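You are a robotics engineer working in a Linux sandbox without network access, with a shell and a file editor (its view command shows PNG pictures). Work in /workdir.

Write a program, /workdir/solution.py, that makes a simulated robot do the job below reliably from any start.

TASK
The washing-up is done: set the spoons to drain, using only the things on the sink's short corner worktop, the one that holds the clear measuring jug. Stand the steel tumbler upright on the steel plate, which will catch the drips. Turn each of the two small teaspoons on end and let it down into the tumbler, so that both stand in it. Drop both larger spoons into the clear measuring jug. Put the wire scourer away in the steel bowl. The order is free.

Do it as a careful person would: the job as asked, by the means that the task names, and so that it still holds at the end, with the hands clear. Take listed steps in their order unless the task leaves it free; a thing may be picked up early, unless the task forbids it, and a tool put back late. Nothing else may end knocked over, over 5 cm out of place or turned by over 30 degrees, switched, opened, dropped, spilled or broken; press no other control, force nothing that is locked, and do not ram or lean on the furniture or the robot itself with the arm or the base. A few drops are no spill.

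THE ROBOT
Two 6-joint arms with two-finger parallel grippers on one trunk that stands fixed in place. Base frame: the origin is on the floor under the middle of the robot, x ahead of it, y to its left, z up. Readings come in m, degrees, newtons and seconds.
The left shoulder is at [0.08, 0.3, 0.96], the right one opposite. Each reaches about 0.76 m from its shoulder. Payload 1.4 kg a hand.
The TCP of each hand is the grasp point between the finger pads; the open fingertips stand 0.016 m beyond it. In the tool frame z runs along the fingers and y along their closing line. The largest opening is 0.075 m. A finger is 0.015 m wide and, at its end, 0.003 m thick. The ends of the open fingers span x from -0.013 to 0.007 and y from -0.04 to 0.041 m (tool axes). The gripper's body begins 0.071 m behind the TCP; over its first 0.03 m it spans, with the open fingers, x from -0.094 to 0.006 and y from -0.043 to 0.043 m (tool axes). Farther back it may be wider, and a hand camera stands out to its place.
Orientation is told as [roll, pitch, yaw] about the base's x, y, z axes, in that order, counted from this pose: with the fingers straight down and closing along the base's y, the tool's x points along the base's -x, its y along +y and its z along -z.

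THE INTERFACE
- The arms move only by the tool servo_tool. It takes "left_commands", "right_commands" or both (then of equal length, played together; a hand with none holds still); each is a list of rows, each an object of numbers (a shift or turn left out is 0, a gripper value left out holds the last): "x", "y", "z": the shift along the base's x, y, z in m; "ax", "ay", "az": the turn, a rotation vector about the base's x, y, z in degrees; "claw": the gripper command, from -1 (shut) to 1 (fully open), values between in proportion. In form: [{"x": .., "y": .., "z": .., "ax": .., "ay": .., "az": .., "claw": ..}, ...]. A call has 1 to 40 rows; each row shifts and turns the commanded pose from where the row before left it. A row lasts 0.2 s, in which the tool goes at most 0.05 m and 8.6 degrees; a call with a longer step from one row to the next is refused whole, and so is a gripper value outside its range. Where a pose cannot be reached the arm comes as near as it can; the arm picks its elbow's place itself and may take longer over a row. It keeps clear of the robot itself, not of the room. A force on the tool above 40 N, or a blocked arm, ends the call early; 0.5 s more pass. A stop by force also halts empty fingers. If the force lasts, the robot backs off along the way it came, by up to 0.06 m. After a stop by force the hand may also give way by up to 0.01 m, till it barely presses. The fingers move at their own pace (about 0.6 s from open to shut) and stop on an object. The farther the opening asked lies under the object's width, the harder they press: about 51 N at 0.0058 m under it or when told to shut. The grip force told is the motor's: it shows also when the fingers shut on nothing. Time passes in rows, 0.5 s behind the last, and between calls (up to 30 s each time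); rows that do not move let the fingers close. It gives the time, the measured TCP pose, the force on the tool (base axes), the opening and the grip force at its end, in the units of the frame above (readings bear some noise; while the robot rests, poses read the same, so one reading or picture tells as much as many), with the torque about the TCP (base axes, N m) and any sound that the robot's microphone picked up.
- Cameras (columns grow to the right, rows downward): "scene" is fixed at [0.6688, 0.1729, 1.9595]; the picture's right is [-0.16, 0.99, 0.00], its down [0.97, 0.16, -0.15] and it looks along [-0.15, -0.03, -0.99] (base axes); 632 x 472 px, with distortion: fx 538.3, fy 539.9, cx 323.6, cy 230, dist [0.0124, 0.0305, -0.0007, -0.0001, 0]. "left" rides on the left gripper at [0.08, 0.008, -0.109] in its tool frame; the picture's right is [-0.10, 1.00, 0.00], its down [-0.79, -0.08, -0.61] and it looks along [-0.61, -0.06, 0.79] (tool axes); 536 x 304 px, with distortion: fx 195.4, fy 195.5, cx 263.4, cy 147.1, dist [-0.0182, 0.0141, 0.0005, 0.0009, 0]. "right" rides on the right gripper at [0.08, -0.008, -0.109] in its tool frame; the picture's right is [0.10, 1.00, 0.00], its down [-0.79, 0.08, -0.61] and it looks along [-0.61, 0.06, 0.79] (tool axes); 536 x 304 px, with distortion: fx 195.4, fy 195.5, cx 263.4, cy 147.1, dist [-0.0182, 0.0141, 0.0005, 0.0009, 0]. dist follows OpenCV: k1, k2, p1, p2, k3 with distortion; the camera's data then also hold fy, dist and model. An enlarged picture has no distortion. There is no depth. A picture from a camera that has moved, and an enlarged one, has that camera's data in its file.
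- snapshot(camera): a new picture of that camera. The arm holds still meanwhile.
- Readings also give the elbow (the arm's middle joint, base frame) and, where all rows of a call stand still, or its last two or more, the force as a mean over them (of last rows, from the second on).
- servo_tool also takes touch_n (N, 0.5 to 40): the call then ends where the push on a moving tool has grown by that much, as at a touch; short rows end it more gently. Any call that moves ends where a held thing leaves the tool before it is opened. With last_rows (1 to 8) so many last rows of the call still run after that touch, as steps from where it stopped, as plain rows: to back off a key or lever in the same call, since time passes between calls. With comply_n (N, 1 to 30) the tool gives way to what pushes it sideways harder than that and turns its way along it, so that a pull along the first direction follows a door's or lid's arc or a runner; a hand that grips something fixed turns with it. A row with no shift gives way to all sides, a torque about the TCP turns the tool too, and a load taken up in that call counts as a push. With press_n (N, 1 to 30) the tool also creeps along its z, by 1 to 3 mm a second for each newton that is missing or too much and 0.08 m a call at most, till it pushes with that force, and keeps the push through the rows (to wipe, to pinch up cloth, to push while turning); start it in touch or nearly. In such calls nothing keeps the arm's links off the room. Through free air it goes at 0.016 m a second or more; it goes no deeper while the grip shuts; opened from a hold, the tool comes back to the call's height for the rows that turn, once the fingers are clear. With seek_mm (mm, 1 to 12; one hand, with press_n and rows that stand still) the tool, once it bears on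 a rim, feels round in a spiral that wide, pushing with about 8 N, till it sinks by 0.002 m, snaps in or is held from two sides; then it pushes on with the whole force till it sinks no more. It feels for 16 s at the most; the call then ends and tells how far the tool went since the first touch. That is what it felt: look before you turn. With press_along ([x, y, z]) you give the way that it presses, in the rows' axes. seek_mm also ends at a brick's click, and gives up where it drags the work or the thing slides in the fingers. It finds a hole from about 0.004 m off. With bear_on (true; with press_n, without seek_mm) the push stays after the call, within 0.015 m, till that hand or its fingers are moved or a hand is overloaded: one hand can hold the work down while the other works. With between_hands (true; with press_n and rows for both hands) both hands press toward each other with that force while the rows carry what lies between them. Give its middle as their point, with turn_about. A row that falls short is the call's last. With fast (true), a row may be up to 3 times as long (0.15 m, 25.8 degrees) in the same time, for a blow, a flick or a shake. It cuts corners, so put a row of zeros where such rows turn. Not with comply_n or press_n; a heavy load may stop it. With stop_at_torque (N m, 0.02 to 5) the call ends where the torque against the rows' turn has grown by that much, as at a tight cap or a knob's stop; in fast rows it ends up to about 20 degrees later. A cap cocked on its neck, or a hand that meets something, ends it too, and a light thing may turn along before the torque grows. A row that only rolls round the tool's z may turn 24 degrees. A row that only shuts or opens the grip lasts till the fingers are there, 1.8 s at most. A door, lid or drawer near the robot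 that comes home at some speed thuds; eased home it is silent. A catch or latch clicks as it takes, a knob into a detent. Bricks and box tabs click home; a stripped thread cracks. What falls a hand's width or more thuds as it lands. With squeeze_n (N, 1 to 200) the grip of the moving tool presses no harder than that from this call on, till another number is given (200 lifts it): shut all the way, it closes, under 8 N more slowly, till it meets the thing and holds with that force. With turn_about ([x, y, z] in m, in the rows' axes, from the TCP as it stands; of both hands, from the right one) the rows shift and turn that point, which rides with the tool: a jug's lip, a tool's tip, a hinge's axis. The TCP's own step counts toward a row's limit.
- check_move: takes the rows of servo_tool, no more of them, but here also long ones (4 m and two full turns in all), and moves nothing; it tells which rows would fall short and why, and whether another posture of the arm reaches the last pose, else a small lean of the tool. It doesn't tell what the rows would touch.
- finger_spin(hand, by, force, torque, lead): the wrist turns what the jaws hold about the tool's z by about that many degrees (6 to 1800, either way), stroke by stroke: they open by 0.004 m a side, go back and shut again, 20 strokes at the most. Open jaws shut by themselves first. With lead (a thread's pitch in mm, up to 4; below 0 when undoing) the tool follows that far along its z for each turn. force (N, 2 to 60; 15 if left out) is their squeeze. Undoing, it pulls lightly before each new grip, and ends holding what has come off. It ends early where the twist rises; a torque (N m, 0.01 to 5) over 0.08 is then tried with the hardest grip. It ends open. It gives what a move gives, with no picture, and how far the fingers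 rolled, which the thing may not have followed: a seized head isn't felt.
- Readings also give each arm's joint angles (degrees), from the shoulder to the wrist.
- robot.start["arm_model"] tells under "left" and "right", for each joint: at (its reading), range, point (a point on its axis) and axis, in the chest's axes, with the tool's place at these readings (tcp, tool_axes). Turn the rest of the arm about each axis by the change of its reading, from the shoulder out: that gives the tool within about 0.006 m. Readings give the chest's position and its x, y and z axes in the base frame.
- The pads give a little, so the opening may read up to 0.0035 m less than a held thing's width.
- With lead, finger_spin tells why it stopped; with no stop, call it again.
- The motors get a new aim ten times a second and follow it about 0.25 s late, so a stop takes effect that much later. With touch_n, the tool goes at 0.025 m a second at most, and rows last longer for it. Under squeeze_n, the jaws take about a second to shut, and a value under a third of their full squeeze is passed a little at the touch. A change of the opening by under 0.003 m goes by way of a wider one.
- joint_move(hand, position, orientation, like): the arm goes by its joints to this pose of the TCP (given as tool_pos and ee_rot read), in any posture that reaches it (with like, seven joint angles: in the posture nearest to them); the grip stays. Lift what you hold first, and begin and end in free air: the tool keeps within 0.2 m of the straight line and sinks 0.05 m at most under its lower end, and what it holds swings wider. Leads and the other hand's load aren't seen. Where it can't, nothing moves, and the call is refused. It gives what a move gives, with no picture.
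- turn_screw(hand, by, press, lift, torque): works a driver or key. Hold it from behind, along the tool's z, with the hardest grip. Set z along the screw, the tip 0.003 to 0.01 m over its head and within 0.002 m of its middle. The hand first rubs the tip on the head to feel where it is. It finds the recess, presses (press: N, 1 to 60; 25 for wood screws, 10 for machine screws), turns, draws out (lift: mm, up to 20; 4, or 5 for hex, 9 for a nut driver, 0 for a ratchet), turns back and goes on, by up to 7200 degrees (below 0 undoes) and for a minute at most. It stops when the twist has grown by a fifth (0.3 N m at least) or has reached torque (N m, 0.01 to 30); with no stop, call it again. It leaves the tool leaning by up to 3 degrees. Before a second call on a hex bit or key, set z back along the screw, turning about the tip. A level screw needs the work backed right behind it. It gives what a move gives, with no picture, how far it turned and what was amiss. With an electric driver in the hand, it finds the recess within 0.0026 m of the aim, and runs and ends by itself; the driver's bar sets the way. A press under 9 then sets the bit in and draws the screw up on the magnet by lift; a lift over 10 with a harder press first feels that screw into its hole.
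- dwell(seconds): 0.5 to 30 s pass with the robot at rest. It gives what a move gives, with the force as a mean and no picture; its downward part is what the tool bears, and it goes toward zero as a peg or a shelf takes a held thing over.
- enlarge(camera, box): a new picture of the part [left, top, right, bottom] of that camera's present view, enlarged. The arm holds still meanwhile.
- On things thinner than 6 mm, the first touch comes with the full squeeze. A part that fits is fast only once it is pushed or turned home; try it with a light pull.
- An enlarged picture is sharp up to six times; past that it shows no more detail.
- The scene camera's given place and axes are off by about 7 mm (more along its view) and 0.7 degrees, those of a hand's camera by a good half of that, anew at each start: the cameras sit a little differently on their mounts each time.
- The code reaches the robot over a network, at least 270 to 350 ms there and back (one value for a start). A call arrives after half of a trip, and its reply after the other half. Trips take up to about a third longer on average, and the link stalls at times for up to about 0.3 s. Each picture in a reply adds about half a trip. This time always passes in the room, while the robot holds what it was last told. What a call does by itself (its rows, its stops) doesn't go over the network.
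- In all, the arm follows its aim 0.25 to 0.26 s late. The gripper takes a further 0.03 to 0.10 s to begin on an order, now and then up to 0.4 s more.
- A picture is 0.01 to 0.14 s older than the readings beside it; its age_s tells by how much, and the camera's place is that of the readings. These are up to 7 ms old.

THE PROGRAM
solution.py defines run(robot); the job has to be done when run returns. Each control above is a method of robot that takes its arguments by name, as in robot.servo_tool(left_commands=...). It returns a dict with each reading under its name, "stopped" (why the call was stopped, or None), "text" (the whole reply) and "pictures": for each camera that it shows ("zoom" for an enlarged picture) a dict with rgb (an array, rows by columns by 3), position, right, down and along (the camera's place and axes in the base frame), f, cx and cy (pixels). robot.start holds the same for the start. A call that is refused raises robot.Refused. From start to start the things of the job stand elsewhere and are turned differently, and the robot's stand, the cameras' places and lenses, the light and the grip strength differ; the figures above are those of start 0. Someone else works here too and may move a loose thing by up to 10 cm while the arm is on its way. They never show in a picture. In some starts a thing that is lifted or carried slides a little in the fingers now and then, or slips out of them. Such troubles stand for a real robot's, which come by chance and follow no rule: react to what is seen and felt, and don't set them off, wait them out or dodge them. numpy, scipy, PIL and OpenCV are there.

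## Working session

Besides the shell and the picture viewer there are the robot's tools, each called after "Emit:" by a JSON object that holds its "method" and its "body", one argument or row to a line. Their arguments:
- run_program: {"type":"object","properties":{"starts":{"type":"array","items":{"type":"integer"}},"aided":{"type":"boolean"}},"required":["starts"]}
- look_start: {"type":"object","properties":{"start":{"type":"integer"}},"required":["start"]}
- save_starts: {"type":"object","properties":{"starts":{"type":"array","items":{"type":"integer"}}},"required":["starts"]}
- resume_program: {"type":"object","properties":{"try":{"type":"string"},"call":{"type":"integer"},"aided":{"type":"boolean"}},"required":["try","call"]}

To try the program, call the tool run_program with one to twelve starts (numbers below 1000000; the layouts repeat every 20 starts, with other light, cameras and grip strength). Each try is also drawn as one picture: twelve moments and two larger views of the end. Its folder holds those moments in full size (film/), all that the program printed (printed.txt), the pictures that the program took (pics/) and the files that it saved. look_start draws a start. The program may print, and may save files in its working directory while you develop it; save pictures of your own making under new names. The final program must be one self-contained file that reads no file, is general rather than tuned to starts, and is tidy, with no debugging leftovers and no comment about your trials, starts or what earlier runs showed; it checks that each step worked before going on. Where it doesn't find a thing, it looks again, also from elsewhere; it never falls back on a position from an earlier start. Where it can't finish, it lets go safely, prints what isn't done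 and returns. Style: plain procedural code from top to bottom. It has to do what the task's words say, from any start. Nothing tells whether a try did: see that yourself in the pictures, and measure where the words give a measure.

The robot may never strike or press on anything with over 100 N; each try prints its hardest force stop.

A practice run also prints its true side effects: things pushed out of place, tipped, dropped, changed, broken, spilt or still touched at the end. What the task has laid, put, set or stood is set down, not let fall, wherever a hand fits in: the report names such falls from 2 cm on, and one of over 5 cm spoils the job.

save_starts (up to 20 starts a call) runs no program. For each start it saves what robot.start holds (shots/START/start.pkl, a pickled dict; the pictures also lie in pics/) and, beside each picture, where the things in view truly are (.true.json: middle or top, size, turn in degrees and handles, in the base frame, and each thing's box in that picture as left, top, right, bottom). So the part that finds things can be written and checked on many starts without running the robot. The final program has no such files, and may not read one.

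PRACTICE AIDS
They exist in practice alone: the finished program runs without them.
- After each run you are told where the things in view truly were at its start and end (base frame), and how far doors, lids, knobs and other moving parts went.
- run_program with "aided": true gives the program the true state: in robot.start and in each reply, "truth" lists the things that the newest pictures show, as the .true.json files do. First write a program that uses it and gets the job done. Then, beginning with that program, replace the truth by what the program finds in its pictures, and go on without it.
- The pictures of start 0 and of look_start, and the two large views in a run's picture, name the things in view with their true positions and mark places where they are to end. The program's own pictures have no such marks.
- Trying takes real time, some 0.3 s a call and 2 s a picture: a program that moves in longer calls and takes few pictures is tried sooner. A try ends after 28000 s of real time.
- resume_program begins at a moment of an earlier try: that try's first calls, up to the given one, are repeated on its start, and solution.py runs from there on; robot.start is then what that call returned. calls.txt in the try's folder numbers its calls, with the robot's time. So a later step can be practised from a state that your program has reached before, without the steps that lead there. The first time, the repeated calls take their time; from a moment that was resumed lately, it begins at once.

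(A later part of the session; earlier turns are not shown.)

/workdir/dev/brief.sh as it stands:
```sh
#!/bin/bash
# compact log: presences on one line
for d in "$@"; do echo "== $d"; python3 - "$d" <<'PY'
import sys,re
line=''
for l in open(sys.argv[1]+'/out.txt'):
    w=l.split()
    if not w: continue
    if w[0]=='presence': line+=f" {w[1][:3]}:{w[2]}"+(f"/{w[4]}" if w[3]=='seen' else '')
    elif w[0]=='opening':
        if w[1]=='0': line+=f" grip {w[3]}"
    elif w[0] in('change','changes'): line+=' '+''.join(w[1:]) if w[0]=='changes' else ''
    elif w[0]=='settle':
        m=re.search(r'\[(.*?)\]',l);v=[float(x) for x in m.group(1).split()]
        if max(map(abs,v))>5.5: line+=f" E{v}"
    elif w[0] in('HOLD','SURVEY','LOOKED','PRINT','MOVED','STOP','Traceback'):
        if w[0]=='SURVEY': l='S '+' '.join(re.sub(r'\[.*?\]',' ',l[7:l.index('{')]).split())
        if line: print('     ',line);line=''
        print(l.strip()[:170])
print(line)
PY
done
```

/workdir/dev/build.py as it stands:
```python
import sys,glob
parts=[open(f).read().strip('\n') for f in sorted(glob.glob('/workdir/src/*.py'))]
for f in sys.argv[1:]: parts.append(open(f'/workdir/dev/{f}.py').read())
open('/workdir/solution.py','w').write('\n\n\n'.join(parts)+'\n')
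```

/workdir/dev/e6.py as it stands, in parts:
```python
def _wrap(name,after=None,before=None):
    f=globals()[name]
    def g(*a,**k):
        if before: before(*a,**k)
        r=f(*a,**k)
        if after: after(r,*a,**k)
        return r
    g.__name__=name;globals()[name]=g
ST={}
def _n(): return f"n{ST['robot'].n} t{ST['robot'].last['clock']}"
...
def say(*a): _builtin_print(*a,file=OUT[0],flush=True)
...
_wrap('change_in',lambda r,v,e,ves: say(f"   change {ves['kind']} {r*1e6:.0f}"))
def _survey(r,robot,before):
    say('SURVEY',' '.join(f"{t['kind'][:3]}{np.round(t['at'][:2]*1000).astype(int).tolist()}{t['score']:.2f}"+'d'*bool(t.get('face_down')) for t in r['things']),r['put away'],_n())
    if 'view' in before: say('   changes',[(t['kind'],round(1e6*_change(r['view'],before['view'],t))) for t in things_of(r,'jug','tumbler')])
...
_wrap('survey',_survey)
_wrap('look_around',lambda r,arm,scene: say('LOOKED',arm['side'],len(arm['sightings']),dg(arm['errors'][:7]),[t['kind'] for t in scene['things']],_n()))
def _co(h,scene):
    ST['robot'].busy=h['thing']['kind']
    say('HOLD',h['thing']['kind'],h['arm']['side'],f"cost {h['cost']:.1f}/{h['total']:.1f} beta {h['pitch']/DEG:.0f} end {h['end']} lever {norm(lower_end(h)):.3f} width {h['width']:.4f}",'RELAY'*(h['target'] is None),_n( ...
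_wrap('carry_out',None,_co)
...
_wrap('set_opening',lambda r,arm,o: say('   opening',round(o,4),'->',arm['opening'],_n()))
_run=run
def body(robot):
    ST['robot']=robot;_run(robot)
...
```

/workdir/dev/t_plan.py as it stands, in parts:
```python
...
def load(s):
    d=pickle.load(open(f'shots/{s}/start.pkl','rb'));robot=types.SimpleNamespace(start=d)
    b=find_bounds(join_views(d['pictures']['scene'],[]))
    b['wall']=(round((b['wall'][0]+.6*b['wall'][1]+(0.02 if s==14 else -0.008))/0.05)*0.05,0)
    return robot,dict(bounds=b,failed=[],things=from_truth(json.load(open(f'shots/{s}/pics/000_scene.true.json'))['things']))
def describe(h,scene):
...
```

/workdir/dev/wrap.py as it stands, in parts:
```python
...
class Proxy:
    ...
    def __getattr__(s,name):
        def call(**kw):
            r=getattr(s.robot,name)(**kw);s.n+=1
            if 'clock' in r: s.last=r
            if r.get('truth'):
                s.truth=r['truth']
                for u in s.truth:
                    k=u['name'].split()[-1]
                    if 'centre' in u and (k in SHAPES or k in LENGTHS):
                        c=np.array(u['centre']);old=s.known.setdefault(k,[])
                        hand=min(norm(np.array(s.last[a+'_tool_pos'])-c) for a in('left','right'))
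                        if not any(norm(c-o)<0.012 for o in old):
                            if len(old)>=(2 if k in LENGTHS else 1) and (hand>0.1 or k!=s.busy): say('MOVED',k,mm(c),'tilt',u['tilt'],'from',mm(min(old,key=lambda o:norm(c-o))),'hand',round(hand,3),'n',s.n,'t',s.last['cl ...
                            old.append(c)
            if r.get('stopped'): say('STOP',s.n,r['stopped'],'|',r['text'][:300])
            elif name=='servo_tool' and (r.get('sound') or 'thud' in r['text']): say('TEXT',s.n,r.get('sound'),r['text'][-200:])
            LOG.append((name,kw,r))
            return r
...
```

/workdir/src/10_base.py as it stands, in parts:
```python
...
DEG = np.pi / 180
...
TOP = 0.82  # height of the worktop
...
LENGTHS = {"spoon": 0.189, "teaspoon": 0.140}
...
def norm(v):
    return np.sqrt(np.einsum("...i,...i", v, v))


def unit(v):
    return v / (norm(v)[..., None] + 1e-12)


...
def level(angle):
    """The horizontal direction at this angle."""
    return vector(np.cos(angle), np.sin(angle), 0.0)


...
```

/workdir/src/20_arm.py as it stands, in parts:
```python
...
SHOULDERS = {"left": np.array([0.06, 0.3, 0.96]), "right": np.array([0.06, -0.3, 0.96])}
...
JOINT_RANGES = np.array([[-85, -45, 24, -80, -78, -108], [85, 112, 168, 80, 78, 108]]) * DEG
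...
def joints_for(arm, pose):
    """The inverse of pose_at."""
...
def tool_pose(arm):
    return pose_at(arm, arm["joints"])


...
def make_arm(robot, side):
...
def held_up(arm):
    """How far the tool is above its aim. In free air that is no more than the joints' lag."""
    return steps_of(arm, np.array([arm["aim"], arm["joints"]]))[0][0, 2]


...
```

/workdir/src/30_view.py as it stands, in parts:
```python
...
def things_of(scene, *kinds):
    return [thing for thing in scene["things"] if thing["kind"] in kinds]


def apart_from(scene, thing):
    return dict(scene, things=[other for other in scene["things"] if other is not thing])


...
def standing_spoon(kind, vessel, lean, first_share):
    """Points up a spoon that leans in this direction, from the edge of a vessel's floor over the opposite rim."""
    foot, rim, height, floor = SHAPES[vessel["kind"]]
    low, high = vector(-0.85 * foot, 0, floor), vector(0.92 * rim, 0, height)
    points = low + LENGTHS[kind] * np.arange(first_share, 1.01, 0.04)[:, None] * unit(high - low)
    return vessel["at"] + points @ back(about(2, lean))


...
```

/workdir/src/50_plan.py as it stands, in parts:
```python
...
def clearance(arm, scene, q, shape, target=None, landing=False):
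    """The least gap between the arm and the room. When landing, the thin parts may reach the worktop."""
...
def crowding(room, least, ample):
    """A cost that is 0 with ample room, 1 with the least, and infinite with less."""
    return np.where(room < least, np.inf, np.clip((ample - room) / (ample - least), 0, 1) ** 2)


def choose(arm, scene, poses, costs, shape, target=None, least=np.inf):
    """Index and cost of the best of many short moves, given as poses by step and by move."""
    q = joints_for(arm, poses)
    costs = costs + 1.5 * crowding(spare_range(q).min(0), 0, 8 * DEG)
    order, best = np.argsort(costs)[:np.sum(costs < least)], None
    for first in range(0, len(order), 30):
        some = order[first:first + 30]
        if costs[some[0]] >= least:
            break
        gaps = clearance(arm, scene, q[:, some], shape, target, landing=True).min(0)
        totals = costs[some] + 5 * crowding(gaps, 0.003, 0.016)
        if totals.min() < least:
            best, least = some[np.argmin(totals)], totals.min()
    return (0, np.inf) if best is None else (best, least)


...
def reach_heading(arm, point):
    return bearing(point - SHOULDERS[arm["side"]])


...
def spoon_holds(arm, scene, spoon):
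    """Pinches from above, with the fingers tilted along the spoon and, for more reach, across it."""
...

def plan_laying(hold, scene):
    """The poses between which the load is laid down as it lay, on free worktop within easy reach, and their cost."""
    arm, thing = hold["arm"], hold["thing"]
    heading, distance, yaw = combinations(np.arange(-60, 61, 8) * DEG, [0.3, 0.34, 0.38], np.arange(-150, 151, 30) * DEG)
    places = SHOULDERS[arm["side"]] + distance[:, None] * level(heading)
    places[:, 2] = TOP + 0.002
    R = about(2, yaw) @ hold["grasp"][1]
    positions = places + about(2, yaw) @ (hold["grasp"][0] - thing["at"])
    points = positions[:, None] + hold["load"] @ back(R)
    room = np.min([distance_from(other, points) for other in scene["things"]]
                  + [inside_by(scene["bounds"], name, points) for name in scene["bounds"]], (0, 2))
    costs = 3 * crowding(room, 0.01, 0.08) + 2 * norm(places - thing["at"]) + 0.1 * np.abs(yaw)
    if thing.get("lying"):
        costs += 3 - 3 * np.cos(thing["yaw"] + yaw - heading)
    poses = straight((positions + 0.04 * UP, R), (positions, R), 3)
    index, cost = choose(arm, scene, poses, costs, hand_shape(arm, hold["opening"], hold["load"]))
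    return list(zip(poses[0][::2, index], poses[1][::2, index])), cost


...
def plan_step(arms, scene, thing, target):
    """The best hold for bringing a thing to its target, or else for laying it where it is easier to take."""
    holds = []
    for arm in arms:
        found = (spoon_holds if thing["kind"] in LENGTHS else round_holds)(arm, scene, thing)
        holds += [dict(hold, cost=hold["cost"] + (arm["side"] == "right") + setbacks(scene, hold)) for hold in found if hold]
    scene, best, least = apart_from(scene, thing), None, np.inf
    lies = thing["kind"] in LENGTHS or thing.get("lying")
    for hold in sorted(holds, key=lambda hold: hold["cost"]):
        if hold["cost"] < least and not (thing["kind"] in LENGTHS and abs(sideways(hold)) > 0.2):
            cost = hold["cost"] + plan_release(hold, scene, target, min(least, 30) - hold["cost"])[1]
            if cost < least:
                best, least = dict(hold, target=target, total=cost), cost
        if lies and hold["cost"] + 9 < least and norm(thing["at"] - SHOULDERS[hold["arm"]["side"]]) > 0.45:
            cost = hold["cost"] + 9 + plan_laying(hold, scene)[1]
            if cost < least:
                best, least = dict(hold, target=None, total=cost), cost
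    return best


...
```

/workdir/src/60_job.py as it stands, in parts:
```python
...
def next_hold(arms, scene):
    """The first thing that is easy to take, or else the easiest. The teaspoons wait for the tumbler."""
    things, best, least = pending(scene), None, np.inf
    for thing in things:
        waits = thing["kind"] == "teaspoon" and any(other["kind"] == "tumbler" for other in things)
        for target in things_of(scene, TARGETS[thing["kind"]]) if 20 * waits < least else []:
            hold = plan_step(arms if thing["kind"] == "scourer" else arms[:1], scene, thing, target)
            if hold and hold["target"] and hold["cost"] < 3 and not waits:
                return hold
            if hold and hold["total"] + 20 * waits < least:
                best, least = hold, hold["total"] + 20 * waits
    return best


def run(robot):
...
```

```bash
cat /tmp/bash_jobs.1000/4ec1446e93df/stdout /tmp/bash_jobs.1000/4ec1446e93df/stderr
```

```text
0 sco r c1.0/5.5 b60 o23,-0 L-24 p36 f8 | tum l c0.0/0.0 b25 o0,0 L-0 p25 f-2 s2 | spo l c1.8/2.3 b-20 e-1 l16 g-5 o-24,7 L12 p-8 f10 | spo l c0.7/3.3 b-10 e1 l14 g0 o-35,9 L12 p2 f20 | tea l c1.4/2.0 b20 e1 l9 g0 o-6,-0 L12 p32 f6 | tea l c1.3/1.9 b0 e1 l10 g0 o-12,0 L12 p12 f6 59s
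1 sco l c0.0/1.5 b60 o9,0 L-4 p56 f5 | tum l c1.0/1.0 b30 o0,0 L-0 p30 f-2 s2 | spo l c0.6/1.0 b-10 e-1 l16 g0 o-25,-0 L6 p-4 f10 | spo l c0.0/3.2 b0 e1 l12 g0 o-36,-0 L12 p12 f32 | tea l c1.1/1.7 b0 e1 l10 g0 o-12,0 L12 p12 f6 | tea l c0.5/0.8 b0 e-1 l12 g0 o-12,0 L12 p12 f6 60s
2 sco l c0.0/1.9 b60 o10,-0 L-8 p52 f5 | tum l c0.0/0.0 b30 o0,0 L-0 p30 f-2 s2 | spo l c0.9/1.4 b-20 e-1 l16 g0 o-25,-0 L6 p-14 f10 | spo l c1.1/2.9 b-20 e-1 l16 g0 o-25,-20 L-0 p-20 f10 | tea l c0.7/0.9 b0 e-1 l12 g0 o-6,0 L12 p12 f6 | tea l c0.6/1.2 b-10 e-1 l12 g0 o-16,-0 L12 p2 f6 39s
3 sco l c0.0/1.5 b60 o9,-0 L-4 p56 f5 | tum l c1.0/2.4 b25 o-40,-0 L-0 p25 f-2 s40 | spo l c0.4/1.6 b0 e1 l13 g0 o-13,0 L12 p12 f20 | spo l c0.3/3.3 b0 e1 l13 g0 o-36,-0 L6 p6 f20 | tea l c0.7/2.7 b-10 e1 l9 g0 o-12,0 L18 p8 f12 | tea l c0.6/0.9 b-10 e-1 l12 g0 o-12,0 L12 p2 f6 55s
4 sco r c1.0/5.5 b60 o23,-0 L-24 p36 f8 | tum l c1.1/1.4 b25 o-10,-0 L-0 p25 f-2 s10 | spo l c0.7/2.0 b-10 e1 l14 g0 o-13,0 L18 p8 f20 | spo l c0.1/3.6 b-10 e1 l12 g0 o-36,0 L18 p8 f32 | tea l c1.0/1.3 b10 e-1 l11 g0 o-12,0 L6 p16 f6 | tea l c1.1/1.8 b0 e1 l10 g0 o-12,0 L12 p12 f6 61s
5 sco l c0.0/4.8 b60 o23,-0 L-24 p36 f8 | tum l c0.0/0.0 b25 o0,0 L-0 p25 f-2 s2 | spo l c0.7/2.0 b-10 e1 l14 g0 o-13,0 L18 p8 f20 | spo l c0.6/1.8 b-10 e-1 l16 g0 o-19,26 L6 p-4 f10 | tea l c1.8/7.1 b-30 e-1 l12 g0 o-6,0 L30 p-0 f19 | tea l c0.5/0.8 b0 e-1 l12 g0 o-12,0 L12 p12 f6 55s
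6 sco r c1.0/6.6 b60 o24,0 L-28 p32 f11 | tum l c3.7/4.0 b25 o-20,-0 L-0 p25 f-2 s20 | spo l c2.4/4.3 b-30 e-1 l16 g-10 o-35,9 L18 p-12 f20 | spo l c0.8/1.9 b-10 e-1 l16 g0 o-19,26 L12 p2 f10 | tea l c1.7/2.3 b10 e1 l10 g0 o-6,0 L12 p22 f6 | tea l c0.6/0.9 b-10 e-1 l12 g0 o-12,0 L12 p2 f6 50s
7 sco l c0.0/2.8 b60 o21,-0 L-16 p44 f5 | tum l c0.0/0.0 b35 o0,0 L0 p35 f-2 s2 | spo l c0.6/1.0 b-10 e-1 l16 g0 o-13,0 L12 p2 f10 | spo l c0.6/2.0 b-10 e-1 l16 g0 o-19,-26 L-0 p-10 f10 | tea l c0.5/0.8 b0 e-1 l12 g0 o-12,-0 L12 p12 f6 | tea l c0.5/0.8 b0 e-1 l12 g0 o-12,-0 L12 p12 f6 51s
8 sco r c1.0/9.0 b60 o17,0 L-32 p28 f15 | tum l c0.5/1.8 b25 o-40,-0 L-0 p25 f-2 s40 | spo l c2.4/4.2 b-30 e-1 l16 g-10 o-35,9 L18 p-12 f20 | spo l c0.7/3.3 b-10 e1 l14 g0 o-35,-9 L12 p2 f20 | tea l c0.6/0.9 b-10 e-1 l12 g0 o0,0 L12 p2 f6 | tea l c0.6/0.9 b-10 e-1 l12 g0 o-12,-0 L12 p2 f6 66s
9 sco l c0.0/7.5 b50 o14,0 L-20 p30 f11 | tum l c0.0/0.4 b25 o-20,-0 L-0 p25 f-2 s20 | spo l c2.5/4.8 b-30 e-1 l16 g10 o-29,21 L12 p-18 f10 | spo l c0.9/2.1 b-20 e-1 l16 g0 o-19,26 L6 p-14 f10 | tea l c0.6/0.9 b-10 e-1 l12 g0 o-12,-0 L12 p2 f6 | tea l c0.7/2.7 b-10 e1 l9 g0 o-12,-0 L18 p8 f12 36s
10 sco r c1.0/3.6 b70 o23,0 L-24 p46 f5 | tum l c0.0/0.0 b35 o0,0 L0 p35 f-2 s2 | spo l c0.6/1.0 b-10 e-1 l16 g0 o-25,-0 L6 p-4 f10 | spo l c0.7/3.5 b-10 e1 l14 g0 o-35,9 L12 p2 f20 | tea l c0.7/3.1 b-10 e1 l9 g0 o-16,-0 L18 p8 f12 | tea l c0.6/1.2 b-10 e-1 l12 g0 o-16,-0 L12 p2 f6 51s
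11 sco l c0.0/6.4 b50 o22,0 L-20 p30 f11 | tum l c0.0/0.0 b25 o0,0 L-0 p25 f-2 s2 | spo l c0.7/2.0 b-10 e1 l14 g0 o-25,0 L18 p8 f20 | spo l c0.7/3.3 b-10 e1 l14 g0 o-35,-9 L12 p2 f20 | tea l c1.5/1.8 b-10 e-1 l12 g0 o0,0 L18 p8 f6 | tea l c0.6/1.2 b-10 e-1 l12 g0 o-16,-0 L12 p2 f6 71s
12 sco l c0.0/0.8 b50 o4,-0 L12 p62 f2 | tum l c0.0/0.0 b25 o0,0 L-0 p25 f-2 s2 | spo l c0.6/1.0 b-10 e-1 l16 g0 o-13,-0 L12 p2 f10 | spo l c0.1/3.6 b-10 e1 l12 g0 o-36,-0 L18 p8 f32 | tea l c1.1/1.7 b0 e1 l10 g0 o-12,0 L12 p12 f6 | tea l c0.5/0.8 b0 e-1 l12 g0 o-12,0 L12 p12 f6 56s
13 sco l c0.0/0.6 b60 o6,0 L8 p68 f2 | tum l c0.0/0.0 b25 o0,0 L-0 p25 f-2 s2 | spo l c0.7/2.0 b-10 e1 l14 g0 o-13,-0 L18 p8 f20 | spo l c0.0/3.5 b0 e1 l12 g0 o-36,-0 L18 p18 f32 | tea l c2.8/4.5 b0 e1 l9 g10 o-12,-0 L18 p18 f12 | tea l c0.5/0.8 b0 e-1 l12 g0 o-12,-0 L12 p12 f6 66s
14 sco l c0.0/2.8 b60 o21,-0 L-16 p44 f5 | tum l c2.4/3.1 b25 o-30,0 L-0 p25 f-2 s30 | spo l c0.6/0.9 b-10 e-1 l16 g0 o-25,0 L12 p2 f10 | spo l c0.0/3.2 b0 e1 l12 g0 o-36,-0 L12 p12 f32 | tea l c1.1/1.7 b0 e1 l10 g0 o-12,-0 L12 p12 f6 | tea l c0.5/0.8 b0 e-1 l12 g0 o-12,-0 L6 p6 f6 65s
15 sco l c0.0/0.6 b70 o9,-0 L-4 p66 f2 | tum l c0.1/0.1 b30 o-10,-0 L-0 p30 f-2 s10 | spo l c0.2/7.0 b0 e-1 l9 g0 o0,0 L24 p24 f48 | spo l c0.5/1.6 b0 e-1 l16 g0 o-19,26 L12 p12 f10 | tea l c0.5/0.8 b0 e-1 l12 g0 o0,0 L12 p12 f6 | tea l c0.6/0.9 b-10 e-1 l12 g0 o-12,-0 L12 p2 f6 56s
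16 sco r c1.0/5.2 b50 o20,-0 L-12 p38 f8 | tum l c1.1/1.1 b30 o0,0 L-0 p30 f-2 s2 | spo l c0.6/0.9 b-10 e-1 l16 g0 o0,0 L12 p2 f10 | spo l c0.9/2.1 b-20 e-1 l16 g0 o-19,26 L12 p-8 f10 | tea l c0.5/0.8 b0 e-1 l12 g0 o-6,-0 L12 p12 f6 | tea l c0.6/1.2 b-10 e-1 l12 g0 o-16,-0 L12 p2 f6 53s
17 sco r c1.0/3.2 b70 o14,0 L-20 p50 f5 | tum l c0.2/0.6 b25 o-20,0 L-0 p25 f-2 s20 | spo l c0.8/1.4 b-10 e-1 l16 g0 o-36,-0 L12 p2 f10 | spo l c0.7/3.7 b-10 e1 l14 g0 o-36,-0 L6 p-4 f20 | NONE | tea l c0.7/2.7 b-10 e1 l9 g0 o-12,-0 L18 p8 f12 63s
18 sco r c1.0/2.8 b60 o10,0 L-8 p52 f5 | tum l c0.1/0.1 b25 o0,0 L-0 p25 f-2 s2 | spo l c0.9/1.6 b-20 e-1 l16 g0 o-25,-0 L-0 p-20 f10 | spo l c0.9/3.4 b-20 e-1 l16 g0 o-13,20 L-6 p-26 f10 | tea l c1.7/2.3 b0 e1 l10 g0 o-12,0 L12 p12 f6 | tea l c0.6/1.2 b-10 e-1 l12 g0 o-17,-0 L12 p2 f6 34s
19 sco l c0.0/7.6 b60 o17,0 L-32 p28 f11 | tum l c2.2/2.2 b25 o0,0 L-0 p25 f-2 s2 | spo l c4.1/4.6 b-20 e-1 l16 g-10 o-24,7 L12 p-8 f10 | spo l c0.4/4.6 b-20 e1 l13 g0 o-35,9 L24 p4 f32 | tea l c0.7/2.8 b-10 e1 l9 g0 o-16,-0 L18 p8 f12 | tea l c0.7/1.0 b0 e-1 l12 g0 o-12,0 L12 p12 f6 55s
```

```bash
cd /workdir && export OMP_NUM_THREADS=1 OPENBLAS_NUM_THREADS=1 && cat > dev/t_17.py <<'EOF'
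exec(open('dev/t_plan.py').read().split("if __name__")[0])
import cProfile,pstats
robot,scene=load(17);arms=[make_arm(robot,'left')];arms[0]['errors'][3]=2*DEG
for t in scene['things']: print(t['kind'],t['at'],t['yaw']/DEG)
print(scene['bounds'])
tum,pl=things_of(scene,'tumbler')[0],things_of(scene,'plate')[0];tum['at']=pl['at']+[-0.02,0,0.004]
ts=things_of(scene,'teaspoon');scene['things']=[t for t in scene['things'] if t['kind'] not in('spoon','scourer')]
for lim in(-45,-50,-55,-80):
    JOINT_RANGES[0,1]=lim*DEG
    for sc in (scene,apart_from(scene,ts[1])):
        h=plan_step(arms,sc,ts[0],tum);print(lim,describe(h,sc),h and joints_for(arms[0],h['grasp'])/DEG,h and joints_for(arms[0],h['above'])/DEG,len([h for h in spoon_holds(arms[0],sc,ts[0]) if h]))
EOF
python3 dev/t_17.py
```

```text
tumbler [0.505 0.391 0.82 ] -177.0
plate [0.784 0.38  0.82 ] 151.0
teaspoon [0.4   0.416 0.82 ] -118.00000000000001
teaspoon [0.472 0.248 0.82 ] -177.0
spoon [0.478 0.18  0.82 ] 0.0
jug [0.783 0.124 0.82 ] -178.0
spoon [0.416 0.096 0.82 ] -169.0
scourer [ 0.491 -0.053  0.82 ] 117.0
bowl [ 0.634 -0.062  0.82 ] -6.0
{'wall': (0.5, 0), 'front': (np.float64(0.3270000000000002), np.float64(-0.009999999999999995)), 'sink': (np.float64(-0.1529999999999999), np.float64(0.0050000000000000044))}
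-45 tea l c2.1/13.6 b-30 e1 l8 g10 o-16,-0 L30 p-0 f29 [ 11.656  23.233 110.695  30.664  28.745 -44.208] [  6.085  16.136 105.458  46.063  29.893 -50.462] 13
-45 tea l c2.1/13.6 b-30 e1 l8 g10 o-16,-0 L30 p-0 f29 [ 11.656  23.233 110.695  30.664  28.745 -44.208] [  6.085  16.136 105.458  46.063  29.893 -50.462] 13
-50 tea l c2.1/13.6 b-30 e1 l8 g10 o-16,-0 L30 p-0 f29 [ 11.656  23.233 110.695  30.664  28.745 -44.208] [  6.085  16.136 105.458  46.063  29.893 -50.462] 13
-50 tea l c2.1/13.6 b-30 e1 l8 g10 o-16,-0 L30 p-0 f29 [ 11.656  23.233 110.695  30.664  28.745 -44.208] [  6.085  16.136 105.458  46.063  29.893 -50.462] 13
-55 tea l c2.1/13.6 b-30 e1 l8 g10 o-16,-0 L30 p-0 f29 [ 11.656  23.233 110.695  30.664  28.745 -44.208] [  6.085  16.136 105.458  46.063  29.893 -50.462] 13
-55 tea l c2.1/13.6 b-30 e1 l8 g10 o-16,-0 L30 p-0 f29 [ 11.656  23.233 110.695  30.664  28.745 -44.208] [  6.085  16.136 105.458  46.063  29.893 -50.462] 13
-80 tea l c2.1/13.6 b-30 e1 l8 g10 o-16,-0 L30 p-0 f29 [ 11.656  23.233 110.695  30.664  28.745 -44.208] [  6.085  16.136 105.458  46.063  29.893 -50.462] 13
-80 tea l c2.1/13.6 b-30 e1 l8 g10 o-16,-0 L30 p-0 f29 [ 11.656  23.233 110.695  30.664  28.745 -44.208] [  6.085  16.136 105.458  46.063  29.893 -50.462] 13
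```

```bash
cd /workdir && export OMP_NUM_THREADS=1 OPENBLAS_NUM_THREADS=1 && python3 - <<'EOF'
def sub(f,a,b,n=1):
    s=open(f).read();assert s.count(a)==n,(f,a,s.count(a));open(f,'w').write(s.replace(a,b))
f='src/50_plan.py'
sub(f,'''    costs = 3 * crowding(room, 0.01, 0.08) + 2 * norm(places - thing["at"]) + 0.1 * np.abs(yaw)
    if thing.get("lying"):
        costs += 3 - 3 * np.cos(thing["yaw"] + yaw - heading)
''','''    costs = (3 * crowding(room, 0.01, 0.08) + 2 * norm(places - thing["at"]) + 0.1 * np.abs(yaw)
             + 4 * awkwardness(arm, dict(thing, at=places, yaw=thing["yaw"] + yaw)))
''')
sub(f,'''def plan_laying(hold, scene):
    """The poses between which the load is laid down as it lay, on free worktop within easy reach, and their cost."""''',
'''def awkwardness(arm, thing):
    """0 for a thing that lies near and in line with the arm, and about 1 for one that lies far or across."""
    angle = thing["yaw"] - reach_heading(arm, thing["at"])
    distance = norm((thing["at"] - SHOULDERS[arm["side"]])[..., :2])
    return np.abs(np.sin(angle if thing["kind"] in LENGTHS else angle / 2)) + 10 * np.maximum(distance - 0.38, 0)


def plan_laying(hold, scene):
    """The poses between which the load is laid down on free worktop, to be easier to take, and their cost."""''')
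sub(f,"np.arange(-150, 151, 30) * DEG","np.arange(-160, 161, 20) * DEG")
sub(f,'''        if lies and hold["cost"] + 9 < least and norm(thing["at"] - SHOULDERS[hold["arm"]["side"]]) > 0.45:
            cost = hold["cost"] + 9 + plan_laying(hold, scene)[1]''','''        if lies and hold["cost"] + 6 < least and awkwardness(hold["arm"], thing) > 0.5:
            cost = hold["cost"] + 6 + plan_laying(hold, scene)[1]''')
EOF
cat > dev/t_17.py <<'EOF'
exec(open('dev/t_plan.py').read().split("if __name__")[0])
import cProfile,pstats
robot,scene=load(17);arms=[make_arm(robot,'left')];arms[0]['errors'][3]=2*DEG
tum,pl=things_of(scene,'tumbler')[0],things_of(scene,'plate')[0];tum['at']=pl['at']+[-0.02,0,0.004]
ts=things_of(scene,'teaspoon');sp=things_of(scene,'spoon');jug=things_of(scene,'jug')[0]
sc=dict(scene,things=[t for t in scene['things'] if t['kind'] not in('spoon','scourer')])
h=plan_step(arms,sc,ts[0],tum);print(describe(h,sc),plan_laying(h,apart_from(sc,ts[0])))
jug['spoons']=True;jug['standing']=standing_spoon('spoon',jug,-0.2,0.)
cProfile.run("h=plan_step(arms,apart_from(scene,sp[0]),sp[1],jug)",'/tmp/prof');pstats.Stats('/tmp/prof').sort_stats('cumtime').print_stats(16)
EOF
python3 dev/t_17.py | cut -c1-150
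```

```text
tea l c0.9/8.1 b-20 e1 l7 g5 RELAY ([(array([0.432, 0.325, 0.883]), array([[-0.94 , -0.035,  0.339],
       [-0.003,  0.996,  0.094],
       [-0.341,  0.087, -0.936]])), (array([0.432, 0.325, 0.843]), array([[-0.94 , -0.035,  0.339],
       [-0.003,  0.996,  0.094],
       [-0.341,  0.087, -0.936]]))], np.float64(1.176888103406244))
Mon Dec 21 19:48:04 2026    /tmp/prof

         254410 function calls in 24.482 seconds

   Ordered by: cumulative time
   List reduced from 179 to 16 due to restriction <16>

   ncalls  tottime  percall  cumtime  percall filename:lineno(function)
        1    0.000    0.000   24.482   24.482 {built-in method builtins.exec}
        1    0.000    0.000   24.482   24.482 <string>:1(<module>)
        1    0.001    0.001   24.482   24.482 <string>:288(plan_step)
       32    0.118    0.004   23.890    0.747 <string>:227(plan_release)
       96    0.057    0.001   23.032    0.240 <string>:72(choose)
      570    4.933    0.009   21.145    0.037 <string>:49(clearance)
     1788    6.540    0.004   12.937    0.007 <string>:24(distance_from)
     4811    0.659    0.000    4.791    0.001 <string>:41(norm)
     4811    4.081    0.001    4.081    0.001 {built-in method numpy._core._multiarray_umath.c_einsum}
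     2744    1.961    0.001    2.809    0.001 <string>:20(box_distance)
       96    0.789    0.008    1.592    0.017 <string>:63(joints_for)
    11732    1.211    0.000    1.211    0.000 {method 'reduce' of 'numpy.ufunc' objects}
     1140    0.473    0.000    1.061    0.001 <string>:13(links)
     2569    0.018    0.000    1.055    0.000 {method 'min' of 'numpy.ndarray' objects}
```

```bash
cd /workdir && export OMP_NUM_THREADS=1 OPENBLAS_NUM_THREADS=1 && python3 - <<'EOF'
def sub(f,a,b,n=1):
    s=open(f).read();assert s.count(a)==n,(f,a,s.count(a));open(f,'w').write(s.replace(a,b))
f='src/50_plan.py'
sub(f,'''    for first in range(0, len(order), 30):
        some = order[first:first + 30]
        if costs[some[0]] >= least:
            break
        gaps = clearance(arm, scene, q[:, some], shape, target, landing=True).min(0)
        totals = costs[some] + 5 * crowding(gaps, 0.003, 0.016)
        if totals.min() < least:
            best, least = some[np.argmin(totals)], totals.min()
''','''    for some in np.array_split(order, len(order) // 30 + 1):
        totals = costs[some]
        for steps in (q[-1:], q[-3:-2], q):  # two steps rule out most moves
            some, totals = some[totals < least], totals[totals < least]
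            if len(some):
                gaps = clearance(arm, scene, steps[:, some], shape, target, landing=True).min(0)
                totals = costs[some] + 5 * crowding(gaps, 0.003, 0.016)
        if np.any(totals < least):
            best, least = some[np.argmin(totals)], totals.min()
''')
EOF
python3 dev/t_17.py | cut -c1-150 | head -18; (python3 dev/t_plan.py 5 15 17 18 > /tmp/a.txt 2>&1 &  LEAN=180 python3 dev/t_plan.py 2 3 9 18 > /tmp/b.txt 2>&1; wait); cat /tmp/a.txt /tmp/b.txt
```

```text
tea l c0.9/8.1 b-20 e1 l7 g5 RELAY ([(array([0.432, 0.325, 0.883]), array([[-0.94 , -0.035,  0.339],
       [-0.003,  0.996,  0.094],
       [-0.341,  0.087, -0.936]])), (array([0.432, 0.325, 0.843]), array([[-0.94 , -0.035,  0.339],
       [-0.003,  0.996,  0.094],
       [-0.341,  0.087, -0.936]]))], np.float64(1.176888103406244))
Mon Dec 21 19:48:47 2026    /tmp/prof

         283596 function calls in 11.007 seconds

   Ordered by: cumulative time
   List reduced from 183 to 16 due to restriction <16>

   ncalls  tottime  percall  cumtime  percall filename:lineno(function)
        1    0.000    0.000   11.007   11.007 {built-in method builtins.exec}
        1    0.000    0.000   11.007   11.007 <string>:1(<module>)
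        1    0.001    0.001   11.007   11.007 <string>:289(plan_step)
       32    0.131    0.004   10.340    0.323 <string>:228(plan_release)
       96    0.076    0.001    9.589    0.100 <string>:72(choose)
5 sco l c0.0/4.8 b60 o23,-0 L-24 p36 f8 | tum l c0.0/0.0 b25 o0,0 L-0 p25 f-2 s2 | spo l c0.7/2.0 b-10 e1 l14 g0 o-13,0 L18 p8 f20 | spo l c0.6/1.8 b-10 e-1 l16 g0 o-19,26 L6 p-4 f10 | tea l c0.0/6.7 b0 e-1 l6 g0 RELAY | tea l c0.5/0.8 b0 e-1 l12 g0 o-12,0 L12 p12 f6 22s
15 sco l c0.0/0.6 b70 o9,-0 L-4 p66 f2 | tum l c0.1/0.1 b30 o-10,-0 L-0 p30 f-2 s10 | spo l c0.2/7.0 b0 e-1 l9 g0 o0,0 L24 p24 f48 | spo l c0.5/1.6 b0 e-1 l16 g0 o-19,26 L12 p12 f10 | tea l c0.5/0.8 b0 e-1 l12 g0 o0,0 L12 p12 f6 | tea l c0.6/0.9 b-10 e-1 l12 g0 o-12,-0 L12 p2 f6 19s
17 sco r c1.0/3.2 b70 o14,0 L-20 p50 f5 | tum l c0.2/0.6 b25 o-20,0 L-0 p25 f-2 s20 | spo l c0.8/1.4 b-10 e-1 l16 g0 o-36,-0 L12 p2 f10 | spo l c0.7/3.7 b-10 e1 l14 g0 o-36,-0 L6 p-4 f20 | tea l c0.9/8.1 b-20 e1 l7 g5 RELAY | tea l c0.7/2.7 b-10 e1 l9 g0 o-12,-0 L18 p8 f12 24s
18 sco r c1.0/2.8 b60 o10,0 L-8 p52 f5 | tum l c0.1/0.1 b25 o0,0 L-0 p25 f-2 s2 | spo l c0.9/1.6 b-20 e-1 l16 g0 o-25,-0 L-0 p-20 f10 | spo l c0.9/3.4 b-20 e-1 l16 g0 o-13,20 L-6 p-26 f10 | tea l c1.7/2.3 b0 e1 l10 g0 o-12,0 L12 p12 f6 | tea l c0.6/1.2 b-10 e-1 l12 g0 o-17,-0 L12 p2 f6 15s
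2 sco l c0.0/1.9 b60 o10,-0 L-8 p52 f5 | tum l c0.0/0.0 b30 o0,0 L-0 p30 f-2 s2 | spo l c0.9/1.4 b-20 e-1 l16 g0 o-25,-0 L6 p-14 f10 | spo l c1.1/3.7 b-20 e-1 l16 g0 o-25,-20 L-0 p-20 f10 | tea l c0.7/0.9 b0 e-1 l12 g0 o-6,0 L12 p12 f6 | tea l c0.6/1.9 b-10 e-1 l12 g0 o-11,-3 L12 p2 f6 17s
3 sco l c0.0/1.5 b60 o9,-0 L-4 p56 f5 | tum l c1.0/2.4 b25 o-40,-0 L-0 p25 f-2 s40 | spo l c0.4/1.6 b0 e1 l13 g0 o-13,0 L12 p12 f20 | spo l c0.3/4.3 b0 e1 l13 g0 o-25,0 L6 p6 f20 | tea l c0.7/2.7 b-10 e1 l9 g0 o-12,0 L18 p8 f12 | tea l c0.6/1.5 b-10 e-1 l12 g0 o-6,0 L6 p-4 f6 27s
9 sco l c0.0/7.5 b50 o14,0 L-20 p30 f11 | tum l c0.0/0.4 b25 o-20,-0 L-0 p25 f-2 s20 | spo l c2.5/4.8 b-30 e-1 l16 g10 o-29,21 L12 p-18 f10 | spo l c0.9/3.8 b-20 e-1 l16 g0 o-19,26 L6 p-14 f20 | tea l c0.6/0.9 b-10 e-1 l12 g0 o-12,-0 L12 p2 f6 | tea l c1.8/3.6 b-10 e1 l10 g0 o-16,-0 L12 p2 f6 23s
18 sco r c1.0/2.8 b60 o10,0 L-8 p52 f5 | tum l c0.1/0.1 b25 o0,0 L-0 p25 f-2 s2 | spo l c0.9/1.6 b-20 e-1 l16 g0 o-25,-0 L-0 p-20 f10 | spo l c0.9/3.5 b-20 e-1 l16 g0 o-0,20 L-6 p-26 f10 | tea l c1.7/2.3 b0 e1 l10 g0 o-12,0 L12 p12 f6 | tea l c0.6/1.9 b-10 e-1 l12 g0 o-11,-3 L12 p2 f6 15s
```

```bash
cd /workdir && python3 - <<'EOF'
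def sub(f,a,b,n=1):
    s=open(f).read();assert s.count(a)==n,(f,a,s.count(a));open(f,'w').write(s.replace(a,b))
sub('src/60_job.py','''            if hold and hold["target"] and hold["cost"] < 3 and not waits:''','''            if hold and hold["total"] < 4 and not waits:''')
f='dev/e6.py'
sub(f,"def _survey(r,robot,before):","def _survey(r,robot,before,views=()):")
sub(f,"r['put away'],_n())","r['put away'],{k:round(v/DEG) for k,v in r['leans'].items()},_n())")
sub(f,"[t['kind'] for t in scene['things']],_n()))","len(scene['things']),len(r['things']),_n()))")
sub(f,"def _co(h,scene):\n","def _co(h,scene):\n    ST['hold']=h\n")
sub(f,"_run=run\n",'''def _slide(r,arm,pose,step):
    if 'low' in ST: ST['low'].append(f"{(tool_pose(arm)[0][2]-pose[0][2])*1e3:.0f}/{held_up(arm)*1e3:.0f}")
_wrap('slide_to',_slide)
def _inhand(tag):
    h=ST['hold'];k=h['thing']['kind'];tr=ST['robot'].truth;p,R=tool_pose(h['arm']);pts=p+h['load']@R.T
    if not tr or not h['target']: return ''
    c=[u for u in tr if u['name'].split()[-1]==k and 'centre' in u];u=min(c,key=lambda u:norm(np.array(u['centre'])-p))
    tg=[u for u in tr if u['name'].split()[-1]==h['target']['kind'] and 'centre' in u]
    if not tg: return ''
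    tg=tg[0];tc=np.array(tg['centre'])-(0.0155*level(tg['yaw']*DEG) if h['target']['kind']=='jug' else 0)
    mid=(pts[0]+pts[len(pts)//2-1]+pts[len(pts)//2]+pts[-1])/4 if k in LENGTHS else pts[1:].mean(0)
    d=np.array(u['centre'])-mid;d[:2]-=(tc-h['target']['at'])[:2]
    return f" {tag} off {np.round(d*1e3)} low {(u['foot_top_z'][0]-pts[:,2].min())*1e3:.0f} tilt {u['tilt']}"+(f"/{np.arcsin(abs(unit(pts[0]-pts[len(pts)//2-1])[2]))/DEG:.0f}" if k in LENGTHS else '')
def _lower0(arm,end): ST['low']=[];ST['in']=_inhand('entry')
def _lower(r,arm,end):
    p,R=tool_pose(arm);say('LOWER',' '.join(ST.pop('low')),'err',np.round((p-end[0])*1e3),f"gap {((p+ST['hold']['load']@R.T)[:,2].min()-TOP)*1e3:.0f}",ST['in'],_n())
_wrap('lower',_lower,_lower0)
_run=run
''')
sub('dev/brief.sh',"'STOP','Traceback'):","'STOP','Traceback','LOWER'):")
sub('dev/brief.sh',"[:170]","[:200]")
sub('dev/wrap.py',"            if r.get('stopped'):","            for k in r:\n                if ('leant' in k or 'out of reach' in k) and k not in s.known: s.known[k]=1;say('STOP',s.n,k,r[k])\n            if r.get('stopped'):")
EOF
python3 dev/build.py wrap e6 && python3 -c "import solution"
```

```text
(no output)
```

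Emit:
{"method": "run_program", "body": {
  "starts": [17,5,18,9,15,13],
  "aided": true
}}

```text
start 17: the program ran to its end; ended at 950 s after 485 calls; force stops 0; side effects: none; picture: runs/013_start17/film.png
truly, at the start (base frame, m): steel tumbler middle [0.505, 0.391, 0.866], turned -177.0 degrees; steel dinner plate middle [0.784, 0.38, 0.83], turned 151.0 degrees; teaspoon middle [0.4, 0.416, 0.827], turned -118.0 degrees; tumbler top [0.505, 0.391, 0.824], turned -177.0 degrees; teaspoon middle [0.472, 0.248, 0.827], turned -177.0 degrees; spoon middle [0.478, 0.18, 0.829], turned 0.0 degrees; measuring jug middle [0.768, 0.123, 0.892], turned -178.0 degrees; spoon middle [0.416, 0.096, 0.829], turned -169.0 degrees; steel scourer middle [0.491, -0.053, 0.837], turned 117.0 degrees; used steel bowl middle [0.634, -0.062, 0.845], turned -6.0 degrees; sink unit cupboard door middle [0.374, 0.218, 0.47], turned to 0.0 degrees (shut 0.0, open 94.0)
truly, at the end (base frame, m): steel tumbler middle [0.78, 0.377, 0.87], turned 158.0 degrees; steel dinner plate middle [0.784, 0.38, 0.83], turned 151.0 degrees; teaspoon middle [0.792, 0.382, 0.89], turned -174.0 degrees; tumbler top [0.78, 0.377, 0.828], turned 158.0 degrees; teaspoon middle [0.795, 0.376, 0.891], turned -178.0 degrees; spoon middle [0.797, 0.136, 0.903], turned -16.0 degrees; measuring jug middle [0.769, 0.122, 0.892], turned -178.0 degrees; spoon middle [0.798, 0.116, 0.907], turned 152.0 degrees; steel scourer middle [0.643, -0.057, 0.841], turned 113.0 degrees; used steel bowl middle [0.634, -0.062, 0.845], turned -6.0 degrees
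truly, parts that move: sink unit cupboard door turns from 0 (shut) to 94 (open) degrees: 0 at the start, 0 to 0 on the way, 0 at the end; tap spout turns from 0 (shut) to 60 (open) degrees: 0 at the start, 0 to 0 on the way, 0 at the end
take: the spoon no longer shows where it was
take: the spoon no longer shows where it was
put: the tumbler no longer shows where it was
put: the tumbler no longer shows where it was
put: the tumbler no longer shows where it was
The job is done.

start 5: the program ran to its end; ended at 677 s after 349 calls; force stops 0; side effects: none; picture: runs/013_start5/film.png
truly, at the start (base frame, m): steel tumbler middle [0.419, 0.483, 0.866], turned -106.0 degrees; steel dinner plate middle [0.608, 0.414, 0.83], turned 13.0 degrees; teaspoon middle [0.326, 0.418, 0.827], turned 72.0 degrees; tumbler top [0.419, 0.483, 0.824], turned -106.0 degrees; teaspoon middle [0.373, 0.288, 0.827], turned -5.0 degrees; spoon middle [0.47, 0.175, 0.829], turned -164.0 degrees; measuring jug middle [0.748, 0.197, 0.892], turned 12.0 degrees; spoon middle [0.368, 0.087, 0.829], turned 3.0 degrees; steel scourer middle [0.497, -0.048, 0.837], turned 75.0 degrees; used steel bowl middle [0.663, -0.017, 0.845], turned 35.0 degrees; tap spout middle [0.747, -0.36, 1.092], turned to 0.0 degrees (shut 0.0, open 60.0); tap lever middle [0.825, -0.42, 0.892], turned to 0.0 degrees (shut 0.0, open 40.0)
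truly, at the end (base frame, m): steel tumbler middle [0.61, 0.413, 0.87], turned -122.0 degrees; steel dinner plate middle [0.608, 0.414, 0.83], turned 13.0 degrees; teaspoon middle [0.617, 0.413, 0.891], turned 16.0 degrees; tumbler top [0.61, 0.413, 0.828], turned -122.0 degrees; teaspoon middle [0.628, 0.421, 0.895], turned 0.0 degrees; spoon middle [0.757, 0.188, 0.909], turned 171.0 degrees; measuring jug middle [0.748, 0.197, 0.892], turned 12.0 degrees; spoon middle [0.745, 0.208, 0.907], turned -23.0 degrees; steel scourer middle [0.671, -0.01, 0.841], turned 68.0 degrees; used steel bowl middle [0.663, -0.017, 0.845], turned 35.0 degrees
truly, parts that move: tap spout turns from 0 (shut) to 60 (open) degrees: 0 at the start, 0 to 0 on the way, 0 at the end; tap lever turns from 0 (shut) to 40 (open) degrees: 0 at the start, 0 to 0 on the way, 0 at the end
put: the tumbler no longer shows where it was
The job is done.

start 18: the program ran to its end; ended at 575 s after 309 calls; force stops 0; side effects: none; picture: runs/013_start18/film.png
truly, at the start (base frame, m): steel tumbler middle [0.491, 0.43, 0.866], turned -171.0 degrees; steel dinner plate middle [0.721, 0.387, 0.83], turned -145.0 degrees; teaspoon middle [0.462, 0.314, 0.827], turned -159.0 degrees; tumbler top [0.491, 0.43, 0.824], turned -171.0 degrees; teaspoon middle [0.45, 0.23, 0.827], turned 0.0 degrees; spoon middle [0.478, 0.18, 0.829], turned 0.0 degrees; measuring jug middle [0.805, 0.123, 0.892], turned -111.0 degrees; spoon middle [0.42, 0.004, 0.829], turned 1.0 degrees; steel scourer middle [0.445, -0.088, 0.837], turned 56.0 degrees; used steel bowl middle [0.617, -0.05, 0.845], turned -116.0 degrees; sink unit cupboard door middle [0.374, 0.218, 0.47],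 turned to 0.0 degrees (shut 0.0, open 94.0)
truly, at the end (base frame, m): steel tumbler middle [0.722, 0.387, 0.87], turned 169.0 degrees; steel dinner plate middle [0.721, 0.387, 0.83], turned -145.0 degrees; teaspoon middle [0.734, 0.388, 0.892], turned -171.0 degrees; tumbler top [0.722, 0.387, 0.828], turned 169.0 degrees; teaspoon middle [0.743, 0.389, 0.893], turned 4.0 degrees; spoon middle [0.799, 0.139, 0.902], turned 163.0 degrees; measuring jug middle [0.805, 0.124, 0.892], turned -110.0 degrees; spoon middle [0.804, 0.13, 0.904], turned 178.0 degrees; steel scourer middle [0.628, -0.045, 0.844], turned 51.0 degrees; used steel bowl middle [0.617, -0.05, 0.845], turned -116.0 degrees
truly, parts that move: sink unit cupboard door turns from 0 (shut) to 94 (open) degrees: 0 at the start, 0 to 0 on the way, 0 at the end; tap spout turns from 0 (shut) to 60 (open) degrees: 0 at the start, 0 to 0 on the way, 0 at the end
travel: the left arm stopped: a row fell short
The job is done.

start 9: the program ran to its end; ended at 551 s after 311 calls; force stops 0; side effects: none; picture: runs/013_start9/film.png
truly, at the start (base frame, m): steel tumbler middle [0.543, 0.43, 0.866], turned -169.0 degrees; steel dinner plate middle [0.773, 0.435, 0.83], turned 134.0 degrees; teaspoon middle [0.5, 0.36, 0.827], turned 0.0 degrees; teaspoon middle [0.527, 0.295, 0.827], turned -165.0 degrees; spoon middle [0.528, 0.23, 0.829], turned 0.0 degrees; measuring jug middle [0.749, 0.207, 0.892], turned 177.0 degrees; spoon middle [0.484, 0.148, 0.829], turned -12.0 degrees; steel scourer middle [0.431, -0.034, 0.837], turned 152.0 degrees; used steel bowl middle [0.705, 0.007, 0.845], turned 83.0 degrees; sink unit cupboard door middle [0.424, 0.268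, 0.47], turned to 0.0 degrees (shut 0.0, open 94.0)
truly, at the end (base frame, m): steel tumbler middle [0.764, 0.432, 0.87], turned -173.0 degrees; steel dinner plate middle [0.773, 0.435, 0.83], turned 134.0 degrees; teaspoon middle [0.784, 0.437, 0.894], turned 7.0 degrees; tumbler top [0.764, 0.432, 0.828], turned -173.0 degrees; teaspoon middle [0.773, 0.437, 0.89], turned -167.0 degrees; spoon middle [0.779, 0.22, 0.905], turned -24.0 degrees; measuring jug middle [0.749, 0.207, 0.892], turned 178.0 degrees; spoon middle [0.774, 0.212, 0.904], turned -25.0 degrees; steel scourer middle [0.717, 0.002, 0.844], turned 160.0 degrees; used steel bowl middle [0.705, 0.007, 0.845], turned 82.0 degrees
truly, parts that move: sink unit cupboard door turns from 0 (shut) to 94 (open) degrees: 0 at the start, 0 to 0 on the way, 0 at the end; tap spout turns from 0 (shut) to 60 (open) degrees: 0 at the start, 0 to 0 on the way, 0 at the end
take: the scourer no longer shows where it was
The job is done.

start 15: the program ran to its end; ended at 521 s after 286 calls; force stops 0; side effects: none; picture: runs/013_start15/film.png
truly, at the start (base frame, m): steel tumbler middle [0.405, 0.538, 0.866], turned 126.0 degrees; steel dinner plate middle [0.734, 0.476, 0.83], turned 100.0 degrees; teaspoon middle [0.259, 0.475, 0.827], turned -61.0 degrees; tumbler top [0.405, 0.538, 0.824], turned 126.0 degrees; teaspoon middle [0.35, 0.33, 0.827], turned 0.0 degrees; spoon middle [0.378, 0.28, 0.829], turned 0.0 degrees; measuring jug middle [0.58, 0.251, 0.892], turned -171.0 degrees; spoon middle [0.32, 0.162, 0.829], turned 12.0 degrees; steel scourer middle [0.335, 0.032, 0.837], turned 27.0 degrees; used steel bowl middle [0.549, 0.074, 0.845], turned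 -115.0 degrees; tap spout middle [0.697, -0.31, 1.092], turned to 0.0 degrees (shut 0.0, open 60.0); tap lever middle [0.775, -0.37, 0.892], turned to 0.0 degrees (shut 0.0, open 40.0); plug middle [0.769, -0.165, 0.836], turned -90.0 degrees
truly, at the end (base frame, m): steel tumbler middle [0.732, 0.476, 0.87], turned 106.0 degrees; steel dinner plate middle [0.734, 0.476, 0.83], turned 101.0 degrees; teaspoon middle [0.75, 0.484, 0.895], turned -3.0 degrees; tumbler top [0.732, 0.476, 0.828], turned 106.0 degrees; teaspoon middle [0.738, 0.483, 0.89], turned 32.0 degrees; spoon middle [0.604, 0.268, 0.905], turned -9.0 degrees; measuring jug middle [0.58, 0.25, 0.892], turned -170.0 degrees; spoon middle [0.603, 0.26, 0.902], turned 0.0 degrees; steel scourer middle [0.548, 0.076, 0.841], turned 50.0 degrees; used steel bowl middle [0.549, 0.074, 0.845], turned -115.0 degrees
truly, parts that move: tap spout turns from 0 (shut) to 60 (open) degrees: 0 at the start, 0 to 0 on the way, 0 at the end; tap lever turns from 0 (shut) to 40 (open) degrees: 0 at the start, 0 to 0 on the way, 0 at the end
The job is done.

start 13: the program ran to its end; ended at 509 s after 278 calls; force stops 0; side effects: none; picture: runs/013_start13/film.png
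truly, at the start (base frame, m): steel tumbler middle [0.478, 0.547, 0.866], turned -46.0 degrees; steel dinner plate middle [0.657, 0.544, 0.83], turned 88.0 degrees; teaspoon middle [0.325, 0.565, 0.827], turned -163.0 degrees; tumbler top [0.478, 0.547, 0.824], turned -46.0 degrees; teaspoon middle [0.376, 0.376, 0.827], turned -13.0 degrees; spoon middle [0.501, 0.296, 0.829], turned 170.0 degrees; measuring jug middle [0.781, 0.28, 0.892], turned -34.0 degrees; spoon middle [0.361, 0.164, 0.829], turned 165.0 degrees; steel scourer middle [0.418, 0.04, 0.837], turned -94.0 degrees; used steel bowl middle [0.566, 0.15, 0.845], turned -63.0 degrees; tap spout middle [0.747, -0.26, 1.092], turned to 0.0 degrees (shut 0.0, open 60.0)
truly, at the end (base frame, m): steel tumbler middle [0.658, 0.545, 0.87], turned -65.0 degrees; steel dinner plate middle [0.657, 0.544, 0.83], turned 88.0 degrees; teaspoon middle [0.668, 0.548, 0.891], turned -155.0 degrees; tumbler top [0.658, 0.545, 0.828], turned -65.0 degrees; teaspoon middle [0.676, 0.555, 0.894], turned 14.0 degrees; spoon middle [0.791, 0.286, 0.909], turned 179.0 degrees; measuring jug middle [0.781, 0.28, 0.892], turned -34.0 degrees; spoon middle [0.779, 0.289, 0.904], turned -166.0 degrees; steel scourer middle [0.567, 0.149, 0.841], turned -74.0 degrees; used steel bowl middle [0.566, 0.15, 0.845], turned -63.0 degrees
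truly, parts that move: tap spout turns from 0 (shut) to 60 (open) degrees: 0 at the start, 0 to 0 on the way, 0 at the end; sink unit cupboard door turns from 0 (shut) to 94 (open) degrees: 0 at the start, 0 to 0 on the way, 0 at the end
take: the tumbler no longer shows where it was
The job is done.
```

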